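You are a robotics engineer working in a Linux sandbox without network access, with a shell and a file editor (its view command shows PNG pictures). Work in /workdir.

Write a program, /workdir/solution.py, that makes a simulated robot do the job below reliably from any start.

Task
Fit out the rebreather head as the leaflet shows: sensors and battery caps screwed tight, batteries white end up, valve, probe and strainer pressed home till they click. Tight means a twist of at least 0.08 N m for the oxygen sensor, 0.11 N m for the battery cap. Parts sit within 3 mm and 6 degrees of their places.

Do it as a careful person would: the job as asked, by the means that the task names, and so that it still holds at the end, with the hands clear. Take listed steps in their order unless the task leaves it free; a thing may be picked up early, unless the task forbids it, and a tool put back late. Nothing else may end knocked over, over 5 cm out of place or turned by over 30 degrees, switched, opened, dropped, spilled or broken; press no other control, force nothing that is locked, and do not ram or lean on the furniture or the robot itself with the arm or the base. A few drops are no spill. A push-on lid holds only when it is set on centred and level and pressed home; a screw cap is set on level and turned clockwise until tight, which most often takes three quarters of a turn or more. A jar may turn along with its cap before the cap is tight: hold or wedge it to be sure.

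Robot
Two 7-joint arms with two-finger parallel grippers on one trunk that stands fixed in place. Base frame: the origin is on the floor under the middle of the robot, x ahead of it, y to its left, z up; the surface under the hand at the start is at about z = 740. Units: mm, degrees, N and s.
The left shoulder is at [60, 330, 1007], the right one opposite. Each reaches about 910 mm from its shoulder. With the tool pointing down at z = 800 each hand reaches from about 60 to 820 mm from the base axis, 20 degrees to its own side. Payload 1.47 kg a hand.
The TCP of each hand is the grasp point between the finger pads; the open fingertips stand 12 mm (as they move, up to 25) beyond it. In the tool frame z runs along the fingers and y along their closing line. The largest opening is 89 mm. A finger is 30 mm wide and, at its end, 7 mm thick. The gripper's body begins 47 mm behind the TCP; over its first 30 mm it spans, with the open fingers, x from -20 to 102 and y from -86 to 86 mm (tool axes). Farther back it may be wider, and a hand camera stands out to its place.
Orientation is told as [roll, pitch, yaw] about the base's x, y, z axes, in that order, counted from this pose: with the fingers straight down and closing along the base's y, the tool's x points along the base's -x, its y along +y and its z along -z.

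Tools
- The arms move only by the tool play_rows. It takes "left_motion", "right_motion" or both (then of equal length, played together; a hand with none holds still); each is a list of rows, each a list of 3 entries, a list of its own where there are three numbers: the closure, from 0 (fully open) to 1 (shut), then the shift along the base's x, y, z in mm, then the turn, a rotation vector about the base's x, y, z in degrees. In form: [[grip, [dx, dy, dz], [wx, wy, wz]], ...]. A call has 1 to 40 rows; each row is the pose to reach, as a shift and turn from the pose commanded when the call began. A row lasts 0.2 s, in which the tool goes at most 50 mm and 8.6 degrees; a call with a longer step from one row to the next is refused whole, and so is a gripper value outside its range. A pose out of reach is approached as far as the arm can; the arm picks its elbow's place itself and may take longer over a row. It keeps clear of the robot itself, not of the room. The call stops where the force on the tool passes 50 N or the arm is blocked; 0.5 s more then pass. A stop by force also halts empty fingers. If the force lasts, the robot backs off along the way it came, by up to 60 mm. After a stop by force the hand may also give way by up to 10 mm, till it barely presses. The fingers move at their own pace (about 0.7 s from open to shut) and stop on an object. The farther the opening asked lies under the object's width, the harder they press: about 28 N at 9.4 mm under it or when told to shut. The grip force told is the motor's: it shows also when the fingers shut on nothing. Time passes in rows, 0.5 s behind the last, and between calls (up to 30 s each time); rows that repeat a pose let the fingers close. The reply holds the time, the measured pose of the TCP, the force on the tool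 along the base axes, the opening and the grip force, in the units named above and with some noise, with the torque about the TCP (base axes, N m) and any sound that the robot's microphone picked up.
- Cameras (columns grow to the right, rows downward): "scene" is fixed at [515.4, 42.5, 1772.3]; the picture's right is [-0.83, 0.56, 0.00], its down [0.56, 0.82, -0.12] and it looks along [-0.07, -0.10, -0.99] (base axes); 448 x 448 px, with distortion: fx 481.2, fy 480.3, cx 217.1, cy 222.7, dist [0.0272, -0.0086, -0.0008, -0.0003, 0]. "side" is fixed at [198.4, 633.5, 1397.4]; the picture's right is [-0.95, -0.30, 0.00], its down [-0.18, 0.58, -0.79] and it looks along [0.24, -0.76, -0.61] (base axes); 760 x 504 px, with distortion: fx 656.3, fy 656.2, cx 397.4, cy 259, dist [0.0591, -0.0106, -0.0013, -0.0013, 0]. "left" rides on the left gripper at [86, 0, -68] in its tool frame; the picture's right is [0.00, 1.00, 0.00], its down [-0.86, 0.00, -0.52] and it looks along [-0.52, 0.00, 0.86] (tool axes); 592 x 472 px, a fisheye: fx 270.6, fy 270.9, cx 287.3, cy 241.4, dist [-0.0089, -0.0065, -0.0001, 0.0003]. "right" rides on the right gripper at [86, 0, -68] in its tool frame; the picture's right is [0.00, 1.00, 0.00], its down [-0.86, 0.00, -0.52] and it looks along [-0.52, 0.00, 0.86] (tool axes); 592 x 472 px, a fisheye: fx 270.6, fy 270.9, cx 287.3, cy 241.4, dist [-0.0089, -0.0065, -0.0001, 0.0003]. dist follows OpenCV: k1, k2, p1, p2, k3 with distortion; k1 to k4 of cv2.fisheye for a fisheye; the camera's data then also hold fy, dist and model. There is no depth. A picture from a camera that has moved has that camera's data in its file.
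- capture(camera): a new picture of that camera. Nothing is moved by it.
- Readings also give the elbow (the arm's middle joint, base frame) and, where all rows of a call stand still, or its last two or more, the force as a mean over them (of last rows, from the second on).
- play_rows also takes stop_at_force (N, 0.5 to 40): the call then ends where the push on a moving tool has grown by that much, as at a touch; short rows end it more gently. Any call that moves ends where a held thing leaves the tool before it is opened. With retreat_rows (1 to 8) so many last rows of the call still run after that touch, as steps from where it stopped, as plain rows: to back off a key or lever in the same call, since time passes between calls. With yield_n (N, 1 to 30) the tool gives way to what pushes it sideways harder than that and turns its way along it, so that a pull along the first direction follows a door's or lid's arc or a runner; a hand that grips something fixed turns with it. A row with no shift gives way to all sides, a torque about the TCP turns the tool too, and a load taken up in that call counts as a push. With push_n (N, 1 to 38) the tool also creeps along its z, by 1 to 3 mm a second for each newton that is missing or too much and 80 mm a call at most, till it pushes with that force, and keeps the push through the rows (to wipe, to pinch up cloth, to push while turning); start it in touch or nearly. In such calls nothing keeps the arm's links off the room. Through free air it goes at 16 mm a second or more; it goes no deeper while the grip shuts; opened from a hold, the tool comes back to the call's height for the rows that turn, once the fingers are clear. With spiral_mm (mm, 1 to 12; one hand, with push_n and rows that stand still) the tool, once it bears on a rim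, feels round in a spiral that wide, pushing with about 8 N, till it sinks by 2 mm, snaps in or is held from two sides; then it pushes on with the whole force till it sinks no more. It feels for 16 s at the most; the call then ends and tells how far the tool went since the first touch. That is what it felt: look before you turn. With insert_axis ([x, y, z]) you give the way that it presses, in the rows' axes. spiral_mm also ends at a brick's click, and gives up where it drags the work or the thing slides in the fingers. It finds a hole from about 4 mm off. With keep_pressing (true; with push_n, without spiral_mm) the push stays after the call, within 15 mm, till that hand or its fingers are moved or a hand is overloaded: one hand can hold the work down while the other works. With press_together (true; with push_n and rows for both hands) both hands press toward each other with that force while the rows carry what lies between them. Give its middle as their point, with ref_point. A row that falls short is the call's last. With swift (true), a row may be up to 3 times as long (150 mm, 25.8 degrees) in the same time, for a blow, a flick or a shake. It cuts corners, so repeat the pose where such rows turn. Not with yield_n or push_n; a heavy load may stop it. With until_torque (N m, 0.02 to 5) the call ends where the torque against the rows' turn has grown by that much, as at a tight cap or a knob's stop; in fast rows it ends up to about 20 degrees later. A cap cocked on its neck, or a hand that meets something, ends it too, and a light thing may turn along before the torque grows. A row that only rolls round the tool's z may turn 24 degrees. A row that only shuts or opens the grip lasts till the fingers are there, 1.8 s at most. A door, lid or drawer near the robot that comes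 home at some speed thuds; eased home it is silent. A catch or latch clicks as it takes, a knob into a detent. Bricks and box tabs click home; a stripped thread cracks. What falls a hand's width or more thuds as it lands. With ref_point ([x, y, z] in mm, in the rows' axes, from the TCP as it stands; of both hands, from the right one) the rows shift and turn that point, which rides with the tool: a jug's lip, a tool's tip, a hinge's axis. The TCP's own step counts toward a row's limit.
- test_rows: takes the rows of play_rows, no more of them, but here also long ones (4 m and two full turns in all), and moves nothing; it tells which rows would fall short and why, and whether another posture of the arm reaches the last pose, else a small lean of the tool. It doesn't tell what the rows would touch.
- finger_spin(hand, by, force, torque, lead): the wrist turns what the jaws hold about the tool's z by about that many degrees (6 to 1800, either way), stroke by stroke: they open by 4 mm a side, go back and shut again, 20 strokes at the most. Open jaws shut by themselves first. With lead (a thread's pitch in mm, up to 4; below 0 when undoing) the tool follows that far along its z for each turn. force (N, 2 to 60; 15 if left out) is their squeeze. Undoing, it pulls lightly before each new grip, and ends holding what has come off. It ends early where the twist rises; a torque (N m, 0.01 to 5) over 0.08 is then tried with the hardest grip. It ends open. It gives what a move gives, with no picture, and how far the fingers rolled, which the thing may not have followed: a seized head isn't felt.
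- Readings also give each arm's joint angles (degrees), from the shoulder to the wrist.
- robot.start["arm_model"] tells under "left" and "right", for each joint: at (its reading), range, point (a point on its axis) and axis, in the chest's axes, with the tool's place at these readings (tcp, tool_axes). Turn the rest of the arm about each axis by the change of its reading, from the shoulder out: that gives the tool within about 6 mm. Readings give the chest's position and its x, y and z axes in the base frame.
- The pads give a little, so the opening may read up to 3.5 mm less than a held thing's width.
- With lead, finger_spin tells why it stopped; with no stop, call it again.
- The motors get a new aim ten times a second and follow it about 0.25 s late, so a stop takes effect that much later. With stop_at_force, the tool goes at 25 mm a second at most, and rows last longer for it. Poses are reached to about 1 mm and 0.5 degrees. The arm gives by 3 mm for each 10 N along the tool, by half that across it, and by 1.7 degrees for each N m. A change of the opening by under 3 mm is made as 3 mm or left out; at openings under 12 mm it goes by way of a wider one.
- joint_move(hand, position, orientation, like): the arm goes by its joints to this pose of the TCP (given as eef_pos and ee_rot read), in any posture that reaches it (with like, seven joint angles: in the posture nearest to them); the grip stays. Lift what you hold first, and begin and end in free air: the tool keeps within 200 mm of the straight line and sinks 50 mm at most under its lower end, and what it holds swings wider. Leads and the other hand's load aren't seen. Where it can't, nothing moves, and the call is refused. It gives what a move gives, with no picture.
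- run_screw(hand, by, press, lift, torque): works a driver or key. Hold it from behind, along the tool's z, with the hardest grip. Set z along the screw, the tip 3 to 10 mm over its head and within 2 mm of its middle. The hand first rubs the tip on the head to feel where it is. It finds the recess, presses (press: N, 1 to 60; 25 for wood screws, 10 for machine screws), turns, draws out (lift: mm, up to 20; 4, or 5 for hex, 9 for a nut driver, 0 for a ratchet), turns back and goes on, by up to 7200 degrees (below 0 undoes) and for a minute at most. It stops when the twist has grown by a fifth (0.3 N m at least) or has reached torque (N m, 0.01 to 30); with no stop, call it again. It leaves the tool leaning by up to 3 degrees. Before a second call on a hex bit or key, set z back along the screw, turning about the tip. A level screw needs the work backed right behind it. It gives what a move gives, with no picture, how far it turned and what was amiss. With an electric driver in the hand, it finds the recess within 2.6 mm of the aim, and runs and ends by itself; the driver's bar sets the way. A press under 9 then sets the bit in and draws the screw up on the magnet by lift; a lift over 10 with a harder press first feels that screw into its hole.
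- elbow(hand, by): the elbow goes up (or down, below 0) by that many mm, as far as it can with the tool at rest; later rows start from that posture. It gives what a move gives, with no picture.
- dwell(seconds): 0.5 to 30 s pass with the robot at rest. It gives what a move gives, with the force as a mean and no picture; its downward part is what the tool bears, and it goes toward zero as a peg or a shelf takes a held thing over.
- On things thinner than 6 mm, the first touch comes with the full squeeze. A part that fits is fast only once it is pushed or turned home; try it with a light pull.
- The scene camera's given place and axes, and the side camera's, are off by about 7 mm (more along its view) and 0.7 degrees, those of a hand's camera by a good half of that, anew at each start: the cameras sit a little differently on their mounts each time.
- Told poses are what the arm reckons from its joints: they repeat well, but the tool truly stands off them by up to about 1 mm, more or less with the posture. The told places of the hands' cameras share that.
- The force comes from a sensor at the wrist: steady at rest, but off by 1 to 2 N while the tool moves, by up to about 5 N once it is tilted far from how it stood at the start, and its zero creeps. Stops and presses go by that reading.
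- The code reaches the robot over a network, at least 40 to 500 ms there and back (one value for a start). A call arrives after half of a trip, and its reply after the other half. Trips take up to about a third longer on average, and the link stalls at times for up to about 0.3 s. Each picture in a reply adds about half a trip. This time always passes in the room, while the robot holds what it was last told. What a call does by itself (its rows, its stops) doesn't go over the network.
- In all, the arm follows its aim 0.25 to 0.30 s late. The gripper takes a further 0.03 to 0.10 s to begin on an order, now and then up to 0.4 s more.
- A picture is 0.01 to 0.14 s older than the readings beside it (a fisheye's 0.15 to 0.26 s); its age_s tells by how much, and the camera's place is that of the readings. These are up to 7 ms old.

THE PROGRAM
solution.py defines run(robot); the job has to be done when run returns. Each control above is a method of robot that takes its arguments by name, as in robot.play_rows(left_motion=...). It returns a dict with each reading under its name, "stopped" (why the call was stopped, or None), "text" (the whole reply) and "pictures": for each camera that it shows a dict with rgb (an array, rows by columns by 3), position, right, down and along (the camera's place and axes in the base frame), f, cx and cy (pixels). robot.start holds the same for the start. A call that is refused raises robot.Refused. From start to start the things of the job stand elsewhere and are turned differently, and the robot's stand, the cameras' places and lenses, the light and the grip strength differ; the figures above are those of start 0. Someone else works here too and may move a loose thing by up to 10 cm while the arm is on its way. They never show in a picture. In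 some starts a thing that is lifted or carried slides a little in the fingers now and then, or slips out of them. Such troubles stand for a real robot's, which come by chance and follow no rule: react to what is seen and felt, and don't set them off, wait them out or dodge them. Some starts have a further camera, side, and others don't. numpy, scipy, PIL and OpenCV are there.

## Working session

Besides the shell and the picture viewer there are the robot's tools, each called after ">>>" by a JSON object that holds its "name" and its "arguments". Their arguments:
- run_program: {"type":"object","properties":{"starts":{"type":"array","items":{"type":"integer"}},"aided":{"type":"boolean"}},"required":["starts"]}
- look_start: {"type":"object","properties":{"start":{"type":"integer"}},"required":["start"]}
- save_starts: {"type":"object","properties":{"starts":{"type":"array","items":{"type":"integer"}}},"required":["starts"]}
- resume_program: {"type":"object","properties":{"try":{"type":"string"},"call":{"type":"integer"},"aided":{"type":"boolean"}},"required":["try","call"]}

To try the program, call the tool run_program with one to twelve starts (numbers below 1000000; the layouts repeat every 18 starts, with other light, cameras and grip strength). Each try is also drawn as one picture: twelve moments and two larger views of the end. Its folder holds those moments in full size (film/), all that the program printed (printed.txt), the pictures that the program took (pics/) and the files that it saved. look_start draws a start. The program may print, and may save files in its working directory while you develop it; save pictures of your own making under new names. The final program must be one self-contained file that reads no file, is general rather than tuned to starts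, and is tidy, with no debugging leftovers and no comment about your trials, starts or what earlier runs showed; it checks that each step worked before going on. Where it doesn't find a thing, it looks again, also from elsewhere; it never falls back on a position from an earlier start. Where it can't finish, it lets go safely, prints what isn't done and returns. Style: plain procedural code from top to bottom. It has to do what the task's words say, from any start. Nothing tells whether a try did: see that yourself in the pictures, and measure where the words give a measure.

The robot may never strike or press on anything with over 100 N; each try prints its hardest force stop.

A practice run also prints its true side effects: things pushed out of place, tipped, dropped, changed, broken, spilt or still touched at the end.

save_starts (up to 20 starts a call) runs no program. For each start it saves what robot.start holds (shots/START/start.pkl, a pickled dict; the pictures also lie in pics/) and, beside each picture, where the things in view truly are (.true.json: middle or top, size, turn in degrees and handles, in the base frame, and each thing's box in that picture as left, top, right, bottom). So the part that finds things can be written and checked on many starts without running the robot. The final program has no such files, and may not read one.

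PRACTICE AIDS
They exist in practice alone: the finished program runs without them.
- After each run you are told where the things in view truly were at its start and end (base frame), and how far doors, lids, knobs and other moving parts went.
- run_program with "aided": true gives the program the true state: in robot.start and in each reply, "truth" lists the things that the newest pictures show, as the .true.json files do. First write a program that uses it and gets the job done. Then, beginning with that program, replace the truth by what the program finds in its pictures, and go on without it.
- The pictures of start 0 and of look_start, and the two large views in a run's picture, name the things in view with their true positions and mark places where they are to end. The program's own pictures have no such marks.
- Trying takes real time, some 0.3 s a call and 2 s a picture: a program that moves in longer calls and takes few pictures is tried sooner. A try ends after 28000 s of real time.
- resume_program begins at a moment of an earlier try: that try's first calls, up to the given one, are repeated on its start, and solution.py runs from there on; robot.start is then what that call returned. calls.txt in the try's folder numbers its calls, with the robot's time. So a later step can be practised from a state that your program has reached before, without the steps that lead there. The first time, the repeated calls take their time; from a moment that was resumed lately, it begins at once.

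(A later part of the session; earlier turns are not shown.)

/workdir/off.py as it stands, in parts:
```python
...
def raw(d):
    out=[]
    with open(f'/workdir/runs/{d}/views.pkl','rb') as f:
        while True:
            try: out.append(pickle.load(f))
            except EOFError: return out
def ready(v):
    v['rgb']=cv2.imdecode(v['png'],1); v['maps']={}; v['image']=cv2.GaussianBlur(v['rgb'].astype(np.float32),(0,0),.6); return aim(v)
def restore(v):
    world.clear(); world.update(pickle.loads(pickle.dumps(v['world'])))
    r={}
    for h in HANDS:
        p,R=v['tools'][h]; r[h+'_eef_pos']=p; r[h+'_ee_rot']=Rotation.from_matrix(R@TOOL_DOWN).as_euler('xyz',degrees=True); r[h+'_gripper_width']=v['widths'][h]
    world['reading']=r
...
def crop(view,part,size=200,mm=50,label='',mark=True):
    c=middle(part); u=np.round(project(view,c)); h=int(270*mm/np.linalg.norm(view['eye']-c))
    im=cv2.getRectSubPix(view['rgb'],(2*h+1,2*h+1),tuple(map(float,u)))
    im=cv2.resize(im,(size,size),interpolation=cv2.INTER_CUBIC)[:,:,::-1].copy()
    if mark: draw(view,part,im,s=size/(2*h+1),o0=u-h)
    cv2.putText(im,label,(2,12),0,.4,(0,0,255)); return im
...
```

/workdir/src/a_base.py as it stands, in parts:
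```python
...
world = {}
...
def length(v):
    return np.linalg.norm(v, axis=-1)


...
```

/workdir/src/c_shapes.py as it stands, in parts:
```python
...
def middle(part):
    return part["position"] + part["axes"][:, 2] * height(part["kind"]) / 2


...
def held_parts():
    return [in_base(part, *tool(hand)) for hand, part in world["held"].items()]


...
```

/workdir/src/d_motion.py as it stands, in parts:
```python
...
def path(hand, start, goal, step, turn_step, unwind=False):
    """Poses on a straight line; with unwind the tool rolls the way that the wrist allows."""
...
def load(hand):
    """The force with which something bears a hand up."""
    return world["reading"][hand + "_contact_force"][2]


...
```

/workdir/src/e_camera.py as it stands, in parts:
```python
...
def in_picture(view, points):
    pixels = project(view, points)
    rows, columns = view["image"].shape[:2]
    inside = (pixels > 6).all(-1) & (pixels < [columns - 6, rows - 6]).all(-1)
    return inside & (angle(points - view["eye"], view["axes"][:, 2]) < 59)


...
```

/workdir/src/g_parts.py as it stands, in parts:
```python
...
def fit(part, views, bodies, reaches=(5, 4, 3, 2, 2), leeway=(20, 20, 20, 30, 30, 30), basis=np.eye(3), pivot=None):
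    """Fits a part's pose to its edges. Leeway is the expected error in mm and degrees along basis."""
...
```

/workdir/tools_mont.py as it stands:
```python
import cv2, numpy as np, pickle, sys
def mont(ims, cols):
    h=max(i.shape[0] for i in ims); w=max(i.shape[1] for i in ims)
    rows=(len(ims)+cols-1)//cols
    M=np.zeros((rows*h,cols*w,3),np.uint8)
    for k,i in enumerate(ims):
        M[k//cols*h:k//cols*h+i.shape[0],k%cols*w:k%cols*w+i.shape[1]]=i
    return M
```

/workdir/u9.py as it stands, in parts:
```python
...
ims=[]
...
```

```bash
cd /workdir && cat src/i_looking.py src/j_tasks.py
```

```text
# Looking about


def eye_pose(hand, eye):
    """A pose in which a hand's camera looks down from a point."""
    axes = outward_pose(hand, eye - 85 * UP, lean=12)[1]
    return eased(hand, eye - axes @ world["mount"][hand][0], axes)


def look_from(eyes):
    """Views from pairs of points, the first for the left hand and the second for the right."""
    views = []
    for pair in eyes:
        travel({hand: eye_pose(hand, eye) for hand, eye in zip(HANDS, pair)})
        views += [look(hand) for hand in HANDS]
    return views


def about_head(spots, level):
    return [[world["head"][:3] + [x, y * SIDE[hand], level] for hand in HANDS] for x, y in spots]


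def locate_head():
    """Finds the head from above the middle of the table, and if need be from elsewhere."""
    hand = HANDS[0]
    for x, y in ((660, 180), (720, 160), (570, 180)):
        views = look_from([[np.array([x, y * SIDE[h], 1080.0]) for h in HANDS]])
        find_disc(views)
        make_way(hand)
        travel({hand: eye_pose(hand, world["head"][:3] + [20, 20, 260])})
        if find_sockets(look(hand)) > 0.58:
            return views
    raise Setback("the head is not to be seen")


def calibrate_hand(hand):
    """Looks at the head from four sides and fits the camera's mounting."""
    make_way(hand)
    set_opening(hand, 50, wait=False)
    for level, first in ((180, -135), (200, -150), (170, -120)):
        centre, views = world["head"][:3] + level * UP, []
        for twist in first + np.arange(0, 360, 90):
            travel({hand: eased(hand, centre, turn(twist * UP) @ frame(-UP, outward(hand, centre)))})
            views.append(look(hand))
        if calibrate(hand, views) > 0.4:
            set_opening(hand, FULL_OPENING, wait=False)
            return views
    raise Setback(f"the {hand} camera could not be calibrated on the head")


def get_bearings():
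    """Finds the head, calibrates both cameras, and finds the board, the leaflet and the parts."""
    views = locate_head()
    world["board"] = world["head"] - np.append(HEAD_ON_BOARD, 0)
    for hand in HANDS:
        views += calibrate_hand(hand)
    travel({HANDS[-1]: rest_pose(HANDS[-1])})
    views = [aim(view) for view in views] + look_from(about_head(SURVEY, 320))
    for _ in range(2):
        for hand in HANDS:
            set_gain(hand, [view for view in views if view["hand"] == hand])
        for view in views:
            view["maps"].clear()
        find_board(views[-6:])
    find_leaflet(views[-6:])
    find_loose_parts(views)


def survey(place):
    """Looks the table over anew: where the head is, whether a place is filled, and where the parts lie."""
    for hand in HANDS:
        set_opening(hand, FULL_OPENING, wait=False)
        travel({hand: rest_pose(hand)})
    views = look_from(about_head(SURVEY, 320))
    world["fitted"].pop(place, None)
    try:
        track_head(views[0])
    except Setback:
        locate_head()
        track_head(look(HANDS[0]))
        views = look_from(about_head(SURVEY, 320))
    if seen_in_place(place, views):
        world["fitted"][place] = PLACES[place][3]
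    world["loose"] = []
    find_loose_parts(views)
    for spots, level, breadth in FURTHER_SURVEYS:
        if place not in world["fitted"] and not any(part["kind"] == PLACES[place][0] for part in world["loose"]):
            views += look_from(about_head(spots, level))
            find_loose_parts(views, breadth)


def seen_in_place(place, views):
    """Whether views show a part in its socket: its outline and colours are there, and not up on the rim."""
    others = solids([at_place(*item) for item in world["fitted"].items() if item[0] != place])
    leeway = (0.5, 0.5, 0.2, 0.5, 0.5, 0.5)
    on_rim, *inside = (fit(at_place(place, level), views, others, (3, 2, 2), leeway) for level in PLACES[place][2:])
    part = max(inside, key=lambda part: part["edges"])
    points, normals, areas, colours = skin(part["kind"], 4.0)
    areas = areas * (points[:, 2] > 0.6 * height(part["kind"])) * (colours != "dark")
    points, normals = placed(points + 0.6 * normals, part["position"], part["axes"]), normals @ part["axes"].T
    bodies = others + solids([part], head=False)
    matched, shown = 0, 1
    for view in views:
        weights = np.maximum(dot(normals, unit(view["eye"] - points))[:, 0], 0) * areas * visible(view, points, bodies)
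        matched, shown = matched + weights @ colour_match(view, colours, project(view, points)), shown + weights.sum()
    lead = part["edges"] - on_rim["edges"]
    return lead > 0 and lead + part["edges"] + 0.5 * matched / shown > 0.8


def openness(part, views, sign):
    """How open a cap's top (1) or foot (-1) looks: an open end's rim stands out from its bore. 0 if it is not seen."""
    normal = sign * part["axes"][:, 2]
    centre, spokes = middle(part) + normal * height(part["kind"]) / 2, heading(spread(0, 360, 15)) @ part["axes"].T
    values = []
    for view in views:
        shown = visible(view, centre + 14 * spokes)
        if angle(view["eye"] - centre, normal) < 76 and shown.mean() > 0.5:
            rim, bore = (colour_at(view, "light", project(view, centre + radius * spokes[shown])) for radius in (14, 10))
            values.append(np.median(abs(rim - bore)) - 0.27)
    return np.mean(values) if values else 0


def wrong_way_round(part, views):
    return part["kind"] == "cap" and openness(part, views, 1) > openness(part, views, -1)


def bodies_beside(part):
    return solids([p for p in world["loose"] if p is not part] + fitted_parts())


def clear_views(views, part):
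    points = placed(skin(part["kind"])[0], part["position"], part["axes"])
    return [view for view in views if visible(view, points, bodies_beside(part)).mean() > 0.75]


def look_around(hand, part, pose):
    """Views of a part from the way to a grasp and from other sides, until enough of them show it."""
    stance, views = backed_off(pose, APPROACH), []
    needed = 3 if part["kind"] == "cap" and abs(part["axes"][2, 2]) < 0.7 else 2
    for roll in (90, 0, 180, -90):
        axes = turn(-np.sign(arm_strain(hand, *pose)[1]) * roll * UP) @ frame(-UP, stance[1][:, 0])
        goal = hover(hand, *eased(hand, middle(part) + 60 * UP, axes)) if roll else stance
        if len(clear_views(views, part)) < needed and arm_cost(hand, *goal) < np.inf:
            travel({hand: goal})
            views.append(look(hand))
    return views


def inspect(hand, part, pose):
    """Looks at a part from close by and corrects its pose and those of its neighbours."""
    kind, views = part["kind"], look_around(hand, part, pose)
    for near in [p for p in world["loose"] if p is not part and length(middle(p) - middle(part)) < 90]:
        if len(clear_views(views, near)) > 1:
            seen = refine(near, clear_views(views, near), bodies_beside(near))
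            near.update(seen if merit(seen) > 1.45 else {})
    views, bodies = clear_views(views, part) or views, bodies_beside(part)
    seen = refine(part, views, bodies)
    rival = best_fit(rough_poses(views, kind, middle(part), height(kind) / 2), views, bodies)
    if rival is not None and merit(rival) > merit(seen) + 0.15:
        seen = refine(rival, views, bodies)
    if not plausible(seen):
        raise Setback(f"the {kind} is not where it was")
    part.update(end_for_end(seen) if wrong_way_round(seen, views) else seen)


def follow_side_hold(hand, views):
    """Sees from both hands whether a part has slid in a side hold, and corrects the hold if so."""
    position, axes = tool(hand)
    part = in_base(world["held"][hand], position, axes)
    steady = fit(part, views, (), (5, 3, 2, 2), (0.2, 0.3, 0.2, 0.3, 0.3, 0.3), axes)
    slid = fit(part, views, (), (14, 9, 5, 3, 2, 2), (8, 0.5, 8, 1, 15, 1), axes)
    far = length(middle(slid) - middle(part)) > 3 or angle(slid["axes"][:, 2], part["axes"][:, 2]) > 5
    if far and slid["edges"] > steady["edges"] + 0.08:
        world["held"][hand] = in_frame(slid, position, axes)


def follow_top_hold(view):
    """Corrects the hold on an upright part. One view shows how it has slid along its axis and tipped between the pads."""
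    hand, (position, axes) = view["hand"], view["tool"]
    part = in_base(world["held"][hand], position, axes)
    leeway = (0.01, 0.3, 8, 0.3, 3 if height(part["kind"]) > 40 else 0.3, 0.1)
    basis, pads = frame(-part["axes"][:, 2], axes[:, 0]), position + 17 * axes[:, 2]
    near, far = (fit(part, [view], (), reaches, leeway, basis, pads) for reaches in ((5, 3, 2, 2), (16, 9, 5, 3, 2, 2)))
    seen = far if far["edges"] > near["edges"] + 0.05 else near
    if seen["edges"] < 0.3:
        raise Setback(f"the {part['kind']} is not seen in the {hand} hand")
    world["held"][hand] = in_frame(seen, position, axes)
    if wrong_way_round(seen, [view]):
        raise Setback(f"the {part['kind']} is upside down in the {hand} hand")
# The job


def make_way(hand):
    """Takes the other hand out of this one's way."""
    if not arrived(other(hand), rest_pose(other(hand))):
        travel({other(hand): rest_pose(other(hand))})


def close_on(hand, hold, pose):
    """Feels its way to a pose and shuts the fingers on a part."""
    start = tool(hand)
    stopped = move(hand, *pose, step=5, rest=1, stop_at_force=5)
    if not (stopped and length(tool(hand)[0] - pose[0]) > 2.5):
        opening = width(hand)
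        set_opening(hand, 0)
        if -4.2 < width(hand) - hold["width"] < 2.5:
            world["held"][hand] = in_frame(in_base(hold, *pose), *tool(hand))
            world["held"][hand]["position"][1] = hold["position"][1]
            return
        set_opening(hand, opening)
    world["failed"].append((hand, *pose))
    move(hand, *start)
    raise Setback(f"the {hand} hand missed the {hold['kind']}")


def release(hand, gap=RELEASE_GAP):
    set_opening(hand, world["held"].pop(hand)["width"] + gap)


def pick(hand, part, holds):
    """Takes a part up, unless a close look shows that none of the holds will do."""
    make_way(hand)
    _, hold, pose, gap = best_grasp(hand, part, holds)
    set_opening(hand, hold["width"] + gap, wait=False)
    inspect(hand, part, pose)
    _, hold, pose, gap = best_grasp(hand, part, holds)
    if hold is None:
        return False
    set_opening(hand, hold["width"] + gap, wait=False)
    travel({hand: backed_off(pose, APPROACH)})
    close_on(hand, hold, pose)
    world["loose"] = [p for p in world["loose"] if p is not part]
    lift = UP if part["axes"][2, 2] > 0.7 else -pose[1][:, 2]
    shift_by(hand, 25 * lift, step=12)
    return True


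def hand_over(giver, taken):
    """Passes a part from a side hold to the other hand, which takes it by the top."""
    taker = other(giver)
    giving, taking, spin = meeting(giver, taken)
    set_opening(taker, taken["width"] + TAKING_GAP, wait=False)
    travel({giver: giving})
    travel({taker: backed_off(taking, APPROACH + 15)})
    follow_side_hold(giver, [look(hand) for hand in HANDS])
    hold, pose = deepest_taking(world["held"][giver], taken, spin)
    if hold is None:
        raise Setback(f"the {taken['kind']} lies badly in the {giver} hand")
    position, axes = tool(giver)
    taking = position + axes @ pose[0], axes @ pose[1]
    move(taker, *backed_off(taking, 30))
    close_on(taker, hold, taking)
    release(giver, TAKING_GAP)
    move(giver, *backed_off(tool(giver), 60))
    return taker


def put_down(hand):
    """Sets a held part down on a free spot."""
    make_way(hand)
    pose = parking(hand)
    travel({hand: (pose[0] + 20 * UP, pose[1])})
    move(hand, pose[0] - 13 * UP, step=4, stop_at_force=3)
    world["loose"].append(dict(in_base(world["held"][hand], *tool(hand)), parked=True))
    release(hand)
    move(hand, *backed_off(tool(hand), APPROACH))


def rearrange(kind):
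    """Takes a part that cannot be had as it lies, or else its neighbour, to a free spot."""
    wanted = [part for part in world["loose"] if part["kind"] == kind]
    if not wanted:
        raise Setback(f"no {kind} is to be seen")
    gaps = [min(distance_to(solids([part], head=False), middle(w)) for w in wanted) for part in world["loose"]]
    gaps = np.add(gaps, [60 * ("parked" in part) for part in world["loose"]])
    for part in [world["loose"][i] for i in np.argsort(gaps) if gaps[i] < 70]:
        holds = carrying_holds(part["kind"])
        cost, hand = min((best_grasp(hand, part, holds)[0], hand) for hand in HANDS)
        if cost < np.inf:
            return pick(hand, part, holds) and put_down(hand)
    raise Setback(f"the {kind} is out of reach")


def fetch(place):
    """Brings a part for a place into a hand that can set it in; returns that hand."""
    for _ in range(5):
        cost, *way = plan(place)
        if cost == np.inf:
            rearrange(PLACES[place][0])
            continue
        part, hand, holds, taken = way
        if pick(hand, part, holds):
            return hand_over(hand, taken) if taken else hand
    raise Setback(f"no {PLACES[place][0]} can be taken")


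def foot_level(hand):
    return in_base(world["held"][hand], *tool(hand))["position"][2] - world["head"][2]


def pose_over(hand, place, level):
    """The pose nearest to the present one that has the held part upright over its place."""
    hold, target, axes = world["held"][hand], at_place(place, level), tool(hand)[1]
    if hold["kind"] == "bar":
        return tool_pose(target, hold)
    axes = turn(swing(axes @ hold["axes"][:, 2], UP)) @ axes
    return target["position"] - axes @ hold["position"], axes


def line_up(hand, place):
    """Looks at the head and at the held part, and brings the part just over its socket."""
    for level in (PLACES[place][2] + 14, PLACES[place][2] + 5):
        view = look(hand)
        track_head(view)
        follow_top_hold(view)
        move(hand, *pose_over(hand, place, level), step=12, rest=3)


def feel_for_hole(hand, place):
    """From a touch on the rim, searches for the hole; or, if the touch came at the wrong height, corrects the hold."""
    hold, excess = world["held"][hand], foot_level(hand) - PLACES[place][2]
    if abs(excess) < 2.7:
        zero = load(hand)
        stay(hand, 2, push_n=8, spiral_mm=3, insert_axis=[0, 0, -1])
        shift_by(hand, ARM_GIVE * (load(hand) - zero) * UP, rest=2)
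    elif abs(excess) < 8:
        sight = hold["position"] - world["mount"][hand][0]
        hold["position"] = hold["position"] - excess * sight / (sight @ hold["axes"][:, 2])


def set_in(hand, place):
    """Lowers the held part into its socket and pushes it to its seat."""
    kind, _, rim, seat, _ = PLACES[place]
    make_way(hand)
    cost, _, pose, _ = best_placing(hand, place, dict(world["held"][hand], cost=0))
    if cost == np.inf:
        raise Setback(f"the {kind} cannot be set in as it is held")
    travel({hand: hover(hand, pose[0] + (rim - seat + 25) * UP, pose[1])})
    inside = rim - min(0.5 * (rim - seat), 4)
    for _ in range(4):
        line_up(hand, place)
        spot, axes = pose_over(hand, place, seat - 8)
        move(hand, spot, axes, step=2.5, stop_at_force=4)
        if foot_level(hand) > seat + 2:
            press(hand, spot, 10 if kind in PRESSES else 5, foot_level(hand) - seat)
        if foot_level(hand) > inside:
            feel_for_hole(hand, place)
        if seat - 4 < foot_level(hand) < inside:
            if not clicked() and (kind in PRESSES or foot_level(hand) > seat + 2):
                press(hand, spot, 24 if kind in PRESSES else 8, foot_level(hand) - seat + 3)
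            if foot_level(hand) < seat + (8 if kind in PRESSES else 4):
                world["fitted"][place] = seat
                return
        shift_by(hand, (rim + 20 - foot_level(hand)) * UP, step=12, rest=3)
    raise Setback(f"the {kind} did not go into its socket")


def let_go(hand):
    release(hand)
    shift_by(hand, 30 * UP, step=15, rest=3)


def upright_holds(kind):
    """Holds along a part's axis; one that leans a little reaches farther."""
    return [dict(hold, cost=10 * hold["cost"]) for hold in top_holds(kind, (0, 1, -1, 2, -2))]


def screw_tight(hand, place):
    """Takes a part that is set in along its axis and turns it until it is tight."""
    kind, home = PLACES[place][0], PLACES[place][4]
    part = at_place(place, world["fitted"][place])
    options = {h: cheapest(h, part, upright_holds(kind), obstacles(middle(part), part), (12,), 10) for h in HANDS}
    hand = min(HANDS, key=lambda h: options[h][0] - 2 * (h == hand))
    cost, hold, pose, gap = options[hand]
    if cost == np.inf:
        raise Setback(f"no hand reaches the {kind} from above")
    make_way(hand)
    set_opening(hand, hold["width"] + gap, wait=False)
    travel({hand: eased(hand, *backed_off(pose, 30), limit=648)})
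    track_head(look(hand))
    position = pose[0] + at_place(place, world["fitted"][place])["position"] - part["position"]
    if move(hand, position, pose[1], step=5, rest=1, stop_at_force=5):
        shift_by(hand, 30 * UP)
        raise Setback(f"the {kind} is not where it was set in")
    for _ in range(4):
        reply = send("finger_spin", hand=hand, by=1800, torque=TORQUES[kind], lead=THREAD_LEAD)
        if reply["stopped"]:
            break
    set_opening(hand, hold["width"] + gap, wait=False)
    move(hand, *eased(hand, *backed_off(tool(hand), 30), limit=648), step=15, rest=3)
    if "torque asked for" not in (reply["stopped"] or ""):
        raise Setback(f"the {kind} did not come tight")
    world["fitted"][place] = home
    return hand


def press_home(hand, place):
    """Presses a part that is set in with the tips of the shut fingers until it clicks."""
    kind = PLACES[place][0]
    part = at_place(place, PLACES[place][4])
    pushers = [axial_hold(kind, pitch, height(kind), 0, abs(pitch) / 5) for pitch in (0, 5, -5, 10, -10)]
    pushers = [dict(p, width=0, position=p["position"] + (fingertip(0) - fingertip(p["width"]) + 8) * UP) for p in pushers]
    options = {h: cheapest(h, part, pushers, obstacles(middle(part)), (0,), 15) for h in HANDS}
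    hand = min(HANDS, key=lambda h: options[h][0] - 2 * (h == hand))
    cost, _, pose, _ = options[hand]
    if cost == np.inf:
        raise Setback(f"no hand reaches the {kind} from above")
    make_way(hand)
    travel({hand: (pose[0] + 15 * UP, pose[1])})
    track_head(look(hand))
    set_opening(hand, 0)
    position = pose[0] + at_place(place, PLACES[place][4])["position"] - part["position"]
    move(hand, position + 8 * UP, pose[1])
    move(hand, position - 5 * UP, step=2.5, stop_at_force=3)
    at_its_stop = press(hand, position, 34, 12) > 34 and abs(tool(hand)[0][2] - position[2] + 8) < 1.6
    move(hand, position + 12 * UP, pose[1])
    set_opening(hand, 50, wait=False)
    move(hand, position + 20 * UP, rest=3)
    if not (clicked() or at_its_stop):
        raise Setback(f"the {kind} did not click")
    return hand


def fill(place):
    """Sets a part into its place unless it is there, makes it fast, and sees that it is right."""
    kind, hand = PLACES[place][0], None
    if place not in world["fitted"]:
        hand = fetch(place)
        set_in(hand, place)
        let_go(hand)
    if kind in TORQUES:
        hand = screw_tight(hand, place)
    if kind in PRESSES and not clicked():
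        hand = press_home(hand, place)
    if hand:
        view = look(hand)
        track_head(view)
        if not seen_in_place(place, [view]):
            raise Setback(f"the {kind} is not seen in its place")


def free_hands():
    for hand in list(world["held"]):
        put_down(hand)


def persist(place):
    """Fills a place, with a fresh look at the table after each setback; returns whether it is done."""
    world["sounds"].clear()
    for attempt in range(ATTEMPTS):
        try:
            if attempt:
                free_hands()
                survey(place)
            fill(place)
            return True
        except Setback as setback:
            print(f"{place}: {setback}")
    return False


def begin(robot):
    start = robot.start
    world.update(robot=robot, reading=start, sounds=[], loose=[], failed=[], fitted={}, held={})
    world.update(grip={}, commanded={}, shoulder={}, mount={}, calibration={}, gain={})
    for hand in HANDS:
        picture, (position, axes) = start["pictures"][hand], tool(hand)
        camera = np.column_stack([picture[name] for name in ("right", "down", "along")])
        world["mount"][hand] = (picture["position"] - position) @ axes, axes.T @ camera
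        world["shoulder"][hand] = np.add(start["chest position"], start["arm_model"][hand]["point"][0])
        world["calibration"][hand], world["grip"][hand] = np.zeros(6), 0.0


def run(robot):
    begin(robot)
    to_do = list(PLACES)
    try:
        get_bearings()
        while to_do and persist(to_do[0]):
            done = to_do.pop(0)
            if "pop" in world["sounds"]:
                to_do[:0] = [place for place in PRESSES if place in world["fitted"] and place != done]
        free_hands()
        for hand in HANDS:
            travel({hand: rest_pose(hand)})
    except Setback as setback:
        print(setback)
    print("Not done: " + ", ".join(to_do) if to_do else "The head is fitted out.")
```

```bash
cd /workdir && cat devwrap.py exp3.py off.py ed.py lg.sh u44.py; df -h /workdir | tail -1
```

```text
# ---- development wrapper ----
import os, pickle, time, traceback
np.set_printoptions(suppress=True, precision=1, linewidth=200)
_LOG = open("log.txt", "w"); _VIEWS = []; _STACK = []
_START = int(os.path.basename(os.getcwd()).split("start")[-1]) if "start" in os.path.basename(os.getcwd()) else -1
_NAMES={'oxygen sensor':'sensor','battery':'battery','battery cap':'cap','centre tube':'tube','solenoid valve':'valve','temperature probe':'probe','strainer cap':'strainer','water trap sleeve':'sleeve','sensor contact bar':'bar','rebreather head':'head'}
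_TRUTH = [[]]
def log(*a): print("%6.1f" % world["reading"]["time"], " " * len(_STACK), *a, file=_LOG, flush=True)
def _things(T): return (T["things"] if isinstance(T, dict) else T) or []
def _err(part):
    c = middle(part); ts = [t for t in _TRUTH[0] if _NAMES.get(t["name"]) == part["kind"]]
    if not ts: return "-"
    t = min(ts, key=lambda t: length(c - t["centre"]))
    return "err %s tilt %.1f/%s" % (c - t["centre"], angle(part["axes"][:, 2], UP), t["tilt"])
def _desc(p): return "%s c%s a%s e%.2f c%.2f %s" % (p["kind"], middle(p), np.round(p["axes"][:, 2], 2).tolist(), p.get("edges", -1), p.get("colour", -1), _err(p))
def _hold(h): return "hold p%s pitch %.1f roll %.1f e%.2f" % (h["position"], np.degrees(np.arctan2(h["axes"][0, 2], -h["axes"][2, 2])), np.degrees(np.arcsin(h["axes"][1, 2])), h.get("edges", -1))
_send = send
def send(control, **k):
    r = _send(control, **k)
    hands = [h for h in HANDS if h + "_motion" in k or k.get("hand") == h]
    opts = {a: b for a, b in k.items() if not a.endswith("motion") and a not in ("hand", "insert_axis")}
    extra = [l[:110] for l in r["text"].split("\n") if l and not l.startswith(("stopped", "left_", "right_", "time", "chest", "left joints", "right joints", "truth"))]
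    for h in hands:
        log(".", control[:6], h[0], len(k.get(h + "_motion", [])), opts or "", r[h + "_eef_pos"], r[h + "_ee_rot"], "F", r[h + "_contact_force"], "w", r[h + "_gripper_width"],
            ("J", [round(j) for j in r[h + "_joint angles"]], np.round(arm_strain(h, *tool(h)))) if k.get("swift") or control != "play_rows" else "",
            ("foot %.1f %s" % (foot_level(h), _off(h))) if h in world["held"] and not k.get("swift") else "", (r["stopped"] or "")[:90], extra or "")
    return r
def look(hand):
    reply = world["robot"].capture(camera=hand); listen(reply)
    view = make_view(hand, reply["pictures"][hand])
    if reply.get("truth"): _TRUTH[0] = _things(reply["truth"])
    keep = {k: v for k, v in view.items() if k not in ("image", "maps", "rgb")}
    keep.update(png=cv2.imencode(".png", view["rgb"])[1], truth=_TRUTH[0], stack=list(_STACK), time=world["reading"]["time"], tools={h: tool(h) for h in HANDS}, widths={h: width(h) for h in HANDS},
        world=pickle.loads(pickle.dumps({k: v for k, v in world.items() if k not in ("robot", "reading")})))
    _VIEWS.append(0); log("look", hand[0], "#%d" % (len(_VIEWS) - 1))
    with open("views.pkl", "ab") as f: pickle.dump(keep, f)
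    return view
def _wrap(name, after=None, quiet=False):
    f = globals()[name]
    def g(*a, **k):
        if not quiet: log(">", name, [x for x in a if isinstance(x, str)])
        _STACK.append(name); t = time.process_time()
        try: r = f(*a, **k)
        except Setback as e:
            _STACK.pop(); log("!", name, e); raise
        _STACK.pop()
        if after: log("<", name, "cpu %.1f" % (time.process_time() - t), after(r, *a))
        return r
    globals()[name] = g
def _head():
    t = [t for t in _TRUTH[0] if t["name"] == "rebreather head"]
    return "head %s true %s" % (world["head"], (t[0]["centre"], t[0]["yaw"]) if t else "")
for _n in ("get_bearings", "survey", "pick", "hand_over", "put_down", "rearrange", "set_in", "screw_tight", "press_home", "fill", "reset_posture", "close_on"): _wrap(_n)
_wrap("find_sockets", lambda r, *a: (r, _head()), True)
_wrap("calibrate", lambda r, h, v: (round(r, 2), np.round(world["calibration"][h], 2).tolist(), _head()), True)
_wrap("find_board", lambda r, *a: world["board"], True)
_wrap("find_leaflet", lambda r, *a: world["leaflet"], True)
_wrap("find_loose_parts", lambda r, *a: "".join("\n            " + _desc(p) for p in world["loose"]), True)
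_wrap("fit_head", lambda r, *a: (round(r, 2), _head()), True)
_wrap("inspect", lambda r, h, p, pose: _desc(p), True)
_wrap("follow_side_hold", lambda r, h, v: (_hold(world["held"][h]), _err(in_base(world["held"][h], *tool(h)))), True)
_wrap("follow_top_hold", lambda r, v: (_hold(world["held"][v["hand"]]), _err(in_base(world["held"][v["hand"]], *v["tool"]))), True)
_wrap("feel_for_hole", lambda r, h, p: _hold(world["held"][h]), True)
def _off(h):
    p = in_base(world["held"][h], *tool(h))["position"]
    d = min((p - at_place(q, 0)["position"] for q in PLACES if PLACES[q][0] == world["held"][h]["kind"]), key=lambda d: length(d[:2]))
    return str((d * [1, 1, 0] @ tool(h)[1])[:2]) if length(d[:2]) < 12 else ""
_wrap("plan", lambda r, *a: (round(r[0], 1), (r[2], middle(r[1]), r[4] and _hold(r[4])) if len(r) > 1 else ""), True)
_wrap("seen_in_place", lambda r, *a: (a[0], r), True)
_close = close_on
def close_on(hand, hold, pose):
    log("grasp", _hold(hold), "lean %.0f" % angle(pose[1][:, 2], -UP)); return _close(hand, hold, pose)
_run = run
def run(robot):
    if robot.start.get("truth"): _TRUTH[0] = _things(robot.start["truth"])
    try: (globals().get("dev_run") or _run)(robot)
    except Exception:
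        traceback.print_exc(file=_LOG); _LOG.flush(); print(traceback.format_exc()[-400:])
    log("END", world["fitted"], "rss", __import__("resource").getrusage(0).ru_maxrss // 1024)
def _flip(kind, place, lay=False):
    global wrong_way_round
    keep = wrong_way_round; wrong_way_round = lambda *a: False
    all_ = world["loose"]
    part = [p for p in all_ if p["kind"] == kind and p["axes"][2, 2] > 0.9][0]
    part.update(end_for_end(part))
    global best_fit, follow_top_hold, follow_side_hold, inspect
    kept = inspect, follow_side_hold
    def inspect(hand, part, pose):
        part.update(end_for_end(part)); kept[0](hand, part, pose); part.update(end_for_end(part))
    follow_side_hold = lambda *a: None
    hidden = [p for p in all_ if p["kind"] == kind and p is not part]
    for p in hidden: p["kind"] = {"cap": "sleeve", "battery": "tube"}[kind]
    cost, part, hand, holds, taken = plan(place)
    pick(hand, part, holds)
    if not lay:
        hand = hand_over(hand, taken); make_way(hand); look(hand)
    put_down(hand)
    wrong_way_round = keep; inspect, follow_side_hold = kept
    survey(place)
def dev_run(robot):
    global screw_tight
    begin(robot); get_bearings()
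    screw_tight = lambda hand, place: hand
    e = {54: "S", 72: "S", 65: "L", 60: "L", 56: "C", 67: "C", 59: "B", 62: "T", 64: "S"}[_START]
    if e in "SL":
        _flip("strainer", "strainer", e == "L")
        part = [p for p in world["loose"] if p["kind"] == "strainer"][0]
        cost, part, hand, holds, taken = plan("strainer")
        pick(hand, part, holds)
        if taken: hand = hand_over(hand, taken)
        make_way(hand); look(hand); put_down(hand)
    if e == "C":
        _flip("cap", "left cap"); persist("left cap"); persist("right cap")
    if e == "B":
        _flip("battery", "left battery"); persist("left battery"); persist("right battery")
    if e == "T":
        _flip("tube", "tube"); persist("tube")
import glob,pickle,sys,time,os
sys.path.insert(0,'/workdir')
from tools_mont import mont
for f in sorted(glob.glob('/workdir/src/*.py')): exec(compile(open(f).read(),f,'exec'))
np.set_printoptions(suppress=True,precision=1,linewidth=180)
NAMES={'oxygen sensor':'sensor','battery':'battery','battery cap':'cap','centre tube':'tube','solenoid valve':'valve','temperature probe':'probe','strainer cap':'strainer','water trap sleeve':'sleeve','sensor contact bar':'bar'}
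def raw(d):
    out=[]
    with open(f'/workdir/runs/{d}/views.pkl','rb') as f:
        while True:
            try: out.append(pickle.load(f))
            except EOFError: return out
def ready(v):
    v['rgb']=cv2.imdecode(v['png'],1); v['maps']={}; v['image']=cv2.GaussianBlur(v['rgb'].astype(np.float32),(0,0),.6); return aim(v)
def restore(v):
    world.clear(); world.update(pickle.loads(pickle.dumps(v['world'])))
    r={}
    for h in HANDS:
        p,R=v['tools'][h]; r[h+'_eef_pos']=p; r[h+'_ee_rot']=Rotation.from_matrix(R@TOOL_DOWN).as_euler('xyz',degrees=True); r[h+'_gripper_width']=v['widths'][h]
    world['reading']=r
def load(s):
    V=raw(f'{9 if s<9 else 10:03d}_start{s}'); restore(V[-1]); T={}
    for v in V:
        for t in v['truth']:
            if t['name'] in NAMES: T[t['name'],tuple(t['centre'])]=t
    return [ready(v) for v in V],list(T.values())
def draw(view,part,im,col=(0,255,255),s=1,o0=(0,0)):
    for u in project(view,outline(part,view['eye'])[0])-o0: cv2.circle(im,(int((u[0]+.5)*s),int((u[1]+.5)*s)),0 if s<4 else 1,col,-1)
def crop(view,part,size=200,mm=50,label='',mark=True):
    c=middle(part); u=np.round(project(view,c)); h=int(270*mm/np.linalg.norm(view['eye']-c))
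    im=cv2.getRectSubPix(view['rgb'],(2*h+1,2*h+1),tuple(map(float,u)))
    im=cv2.resize(im,(size,size),interpolation=cv2.INTER_CUBIC)[:,:,::-1].copy()
    if mark: draw(view,part,im,s=size/(2*h+1),o0=u-h)
    cv2.putText(im,label,(2,12),0,.4,(0,0,255)); return im
def from_truth(t,V):
    kind=NAMES[t['name']]; c=np.array(t['centre'])
    if kind=='bar': return dict(kind=kind,position=c-8*UP,axes=turn((t['yaw']+90)*UP))
    if t['tilt']<3: dirs=[UP]
    else: dirs=[heading(a)*np.sin(np.radians(t['tilt']))+UP*np.cos(np.radians(t['tilt'])) for a in ([t['yaw']+90,t['yaw']-90] if t['tilt']>45 else range(0,360,10))]
    A=frame(np.array(dirs),[.6,.7,.4]); P=c-A[...,2]*height(kind)/2
    vs=best_views(V,c,solids([]),4)
    ps=[fit(dict(kind=kind,position=P[i],axes=A[i]),vs,[],(2,),(.5,)*6) for i in range(len(A))]
    i=int(np.argmax([merit(p) for p in ps])); return dict(kind=kind,position=P[i],axes=A[i])
def sub(f,a,b,new):
    s=open(f).read(); i=s.index(a); j=s.index(b,i) if b else len(s)
    open(f,'w').write(s[:i]+new+s[j:])
def rep(f,a,b):
    s=open(f).read(); assert s.count(a)==1,(f,a,s.count(a)); open(f,'w').write(s.replace(a,b))
A,B,C,D,E,F,G,H,I,J=['src/'+n+'.py' for n in 'a_base b_data c_shapes d_motion e_camera f_scene g_parts h_plan i_looking j_tasks'.split()]
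#!/bin/bash
# lg.sh run start from to : compact log between sim times
awk -v a=$3 -v b=$4 '{t=$1+0} t>=a && t<=b && $1 ~ /^[0-9]/' runs/$1_start$2/log.txt | sed -E "s/np.float(64|32)//g; s/\('J'.*\]\)\)//; s/stopped in row ([0-9]+) \((left|right) hand\): the force on the tool changed.*/STOP\1/; s/ true \(.*//; s/cpu [0-9.]+//; s/play_r //; s/'//g; s/ +/ /g" | grep -v " look [lr] #X" | cut -c1-${5:-190}
import os; os.environ['OMP_NUM_THREADS']=os.environ['OPENBLAS_NUM_THREADS']='1'
exec(open('/workdir/off.py').read())
ims=[]; S=[]
for d in sorted(glob.glob('runs/01[78]_*')):
    V=raw(os.path.basename(d))
    for i,v in enumerate(V[-8:-1]):
        restore(v)
        P=[p for p in held_parts()+world['loose'] if p['kind']=='strainer']
        if P and v['stack'][-1] in('pick','set_in') and len(world['fitted'])==12:
            v=ready(v); p=fit(P[0],[v],[],(4,3,2),(2,2,1,1,1,1)); c=p['position']+17*p['axes'][:,2]; spokes=heading(spread(0,360,15))@p['axes'].T
            val=lambda r:colour_at(v,'light',project(v,c+r*spokes)); ok=visible(v,c+17*spokes)
            s=np.median(abs(val(17.2)-val(13.6))[ok]); S.append(s)
            if len(ims)<24 and i%2==0: ims.append(crop(v,p,160,26,'%.2f'%s,False))
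print(np.round(np.percentile(S,[0,50,90,100]),2).tolist(),len(S))
cv2.imwrite('v/a.png',np.vstack([np.hstack(ims[i:i+8]) for i in range(0,16,8)]))
/dev/vda        252G  7.2G   74G   9% /
```

```bash
cd /workdir && python3 - <<'P'
import json,glob
for s in range(18):
    T={}
    for f in glob.glob(f'shots/{s}/pics/*.true.json'):
        d=json.load(open(f)); d=d['things'] if isinstance(d,dict) else d
        for t in d: T[t['name'],tuple(t['centre'])]=t
    print(s,[(t['name'].split()[-1],round(t.get('tilt',0))) for t in T.values() if t.get('tilt',0)>3])
P
ls runs | tail -30; cat u40.py
```

```text
0 [('sensor', 90), ('sensor', 90), ('sensor', 91), ('valve', 90), ('probe', 90)]
1 [('battery', 90), ('tube', 96), ('sensor', 91), ('sensor', 90), ('sensor', 91), ('valve', 90), ('probe', 90), ('cap', 19)]
2 [('battery', 90), ('tube', 96), ('sensor', 91), ('sensor', 90), ('sensor', 90), ('valve', 90), ('probe', 90), ('cap', 32)]
3 [('battery', 90), ('sensor', 90), ('sensor', 90), ('sensor', 91), ('cap', 90), ('valve', 90), ('probe', 90)]
4 [('sensor', 90), ('sensor', 90), ('sensor', 90), ('valve', 90), ('probe', 90)]
5 [('battery', 90), ('sensor', 90), ('sensor', 90), ('sensor', 90), ('valve', 90), ('probe', 90), ('cap', 20)]
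6 [('battery', 90), ('tube', 96), ('sensor', 91), ('sensor', 90), ('sensor', 90), ('valve', 90), ('probe', 90)]
7 [('sensor', 90), ('sensor', 89), ('sensor', 90), ('valve', 90), ('probe', 90)]
8 [('battery', 90), ('sensor', 89), ('sensor', 90), ('valve', 90), ('probe', 90)]
9 [('battery', 90), ('sensor', 90), ('sensor', 90), ('sensor', 68), ('cap', 90), ('cap', 90), ('valve', 90), ('probe', 90), ('cap', 33)]
10 [('sensor', 90), ('sensor', 90), ('sensor', 90), ('cap', 90), ('valve', 90), ('probe', 90)]
11 [('tube', 96), ('sensor', 89), ('sensor', 90), ('sensor', 94), ('valve', 90), ('probe', 90)]
12 [('battery', 90), ('battery', 90), ('sensor', 90), ('sensor', 90), ('sensor', 90), ('valve', 90), ('probe', 90)]
13 [('sensor', 90), ('sensor', 90), ('sensor', 89), ('valve', 90), ('probe', 90), ('cap', 29)]
14 [('sensor', 90), ('sensor', 90), ('sensor', 90), ('cap', 90), ('probe', 90)]
15 [('battery', 90), ('sensor', 91), ('sensor', 94), ('sensor', 90), ('valve', 91), ('probe', 90)]
16 [('tube', 96), ('sleeve', 17), ('sensor', 90), ('sensor', 90), ('sensor', 118), ('valve', 90), ('probe', 90)]
17 [('sensor', 116), ('sensor', 90), ('sensor', 91), ('cap', 90), ('valve', 91), ('probe', 90)]
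017_start25
017_start27
017_start32
017_start35
017_start37
017_start39
017_start43
017_start45
017_start50
017_start53
018_start56
018_start57
018_start58
018_start59
018_start60
018_start62
018_start63
018_start64
018_start65
018_start67
018_start70
018_start71
019_start54
019_start56
019_start59
019_start60
019_start62
019_start64
019_start65
019_start67
exec(open('/workdir/off.py').read())
C=pickle.load(open('caps.pkl','rb')); rows=[]
for d,i,w,p,t,vs in C:
    for k,v in enumerate(vs):
        v['rgb']=cv2.imdecode(v['png'],1); v['maps']={}; v['image']=cv2.GaussianBlur(v['rgb'].astype(np.float32),(0,0),.6)
        spokes=heading(spread(0,360,15))@p['axes'].T
        for sign in(-1,1):
            c=middle(p)+sign*p['axes'][:,2]*14; a=angle(v['eye']-c,sign*p['axes'][:,2])
            if a<76 and visible(v,c[None])[0]:
                val=lambda r:colour_at(v,'light',project(v,c+r*spokes))
                rim,mid=val(14),val(10); ok=visible(v,c+14*spokes)
                if ok.sum()<8: continue
                inner=np.concatenate([val(r) for r in(3,6,9,11)])
                allv=np.concatenate([inner,rim[ok]])
                s1=np.median(abs(rim-mid)[ok]); s2=np.percentile(inner,90)-np.percentile(inner,10); s3=np.median(rim[ok])-np.median(inner)
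                s4=np.median(abs(inner-np.median(rim[ok])))
                lab='?' if w!='set_in' and abs(t['tilt']-90)<60 else ('open' if (t['tilt']>90)==(sign*p['axes'][2,2]>0) else 'shut')
                rows.append((s1,s2,s3,s4,a,lab,d,i+k,w,crop(v,dict(p,position=c-14*p['axes'][:,2]),90,22,'',False)))
pickle.dump(rows,open('caprows.pkl','wb'))
for lab in('open','shut'):
    R=np.array([r[:5] for r in rows if r[5]==lab]); print(lab,len(R)); print(np.round(np.percentile(R,[0,5,50,95,100],axis=0),2).tolist())
R=sorted([r for r in rows if r[5]=='?'],key=lambda r:r[3]); ims=[]
for r in R:
    im=r[-1].copy(); cv2.putText(im,'%.2f %.2f'%(r[3],r[1]),(1,10),0,.36,(0,255,255)); cv2.putText(im,'%.2f %d'%(r[0],r[4]),(1,86),0,.36,(0,255,255)); ims.append(im)
while len(ims)%15: ims.append(ims[0]*0)
cv2.imwrite('v/a.png',np.vstack([np.hstack(ims[i:i+15]) for i in range(0,len(ims),15)]))
```

```bash
cd /workdir && cat > u45.py <<'P'
import os; os.environ['OMP_NUM_THREADS']=os.environ['OPENBLAS_NUM_THREADS']='1'
exec(open('/workdir/off.py').read())
# strainer ends: collect (view, part, label)
out=[]
for d in ['019_start54','019_start64','019_start65','019_start60']+[os.path.basename(x) for x in sorted(glob.glob('runs/01[78]_*'))]:
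    V=raw(d)
    for i,v in enumerate(V):
        if 'strainer' not in [p['kind'] for p in v['world']['loose']]+[p['kind'] for p in v['world']['held'].values()]: continue
        if not v['stack'] or v['stack'][-1] not in('pick','set_in','hand_over') and d[:3]!='019': continue
        restore(v)
        P=[p for p in held_parts()+world['loose'] if p['kind']=='strainer']
        ts=[t for t in v['truth'] if t['name']=='strainer cap']
        if not P or not ts: continue
        if length(middle(P[0])-v['eye'])>230 or length(middle(P[0])-ts[0]['centre'])>8: continue
        v=ready(v)
        if not in_picture(v,middle(P[0])[None])[0]: continue
        p=fit(P[0],[v],[],(4,3,2),(2,2,1,3,3,3))
        if p['edges']<.4: continue
        keep={k:x for k,x in v.items() if k not in('image','maps','rgb','world','truth')}
        out.append((d,i,v['stack'],p,ts[0],keep))
    print(d,len(out),flush=True)
pickle.dump(out,open('strainers.pkl','wb'))
P
python3 u45.py | tail -3
cat > u46.py <<'P'
exec(open('/workdir/off.py').read())
C=pickle.load(open('strainers.pkl','rb')); ims=[]
for d,i,st,p,t,v in C:
    if d[:3]!='019': continue
    v['rgb']=cv2.imdecode(v['png'],1)
    ims.append(crop(v,p,150,28,'%s#%d t%d'%(d[-2:],i,t['tilt']),False))
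print(len(ims))
while len(ims)%8: ims.append(ims[0]*0)
cv2.imwrite('v/a.png',np.vstack([np.hstack(ims[i:i+8]) for i in range(0,len(ims),8)]))
P
python3 u46.py
```

```text
018_start67 63
018_start70 65
018_start71 65
17
```

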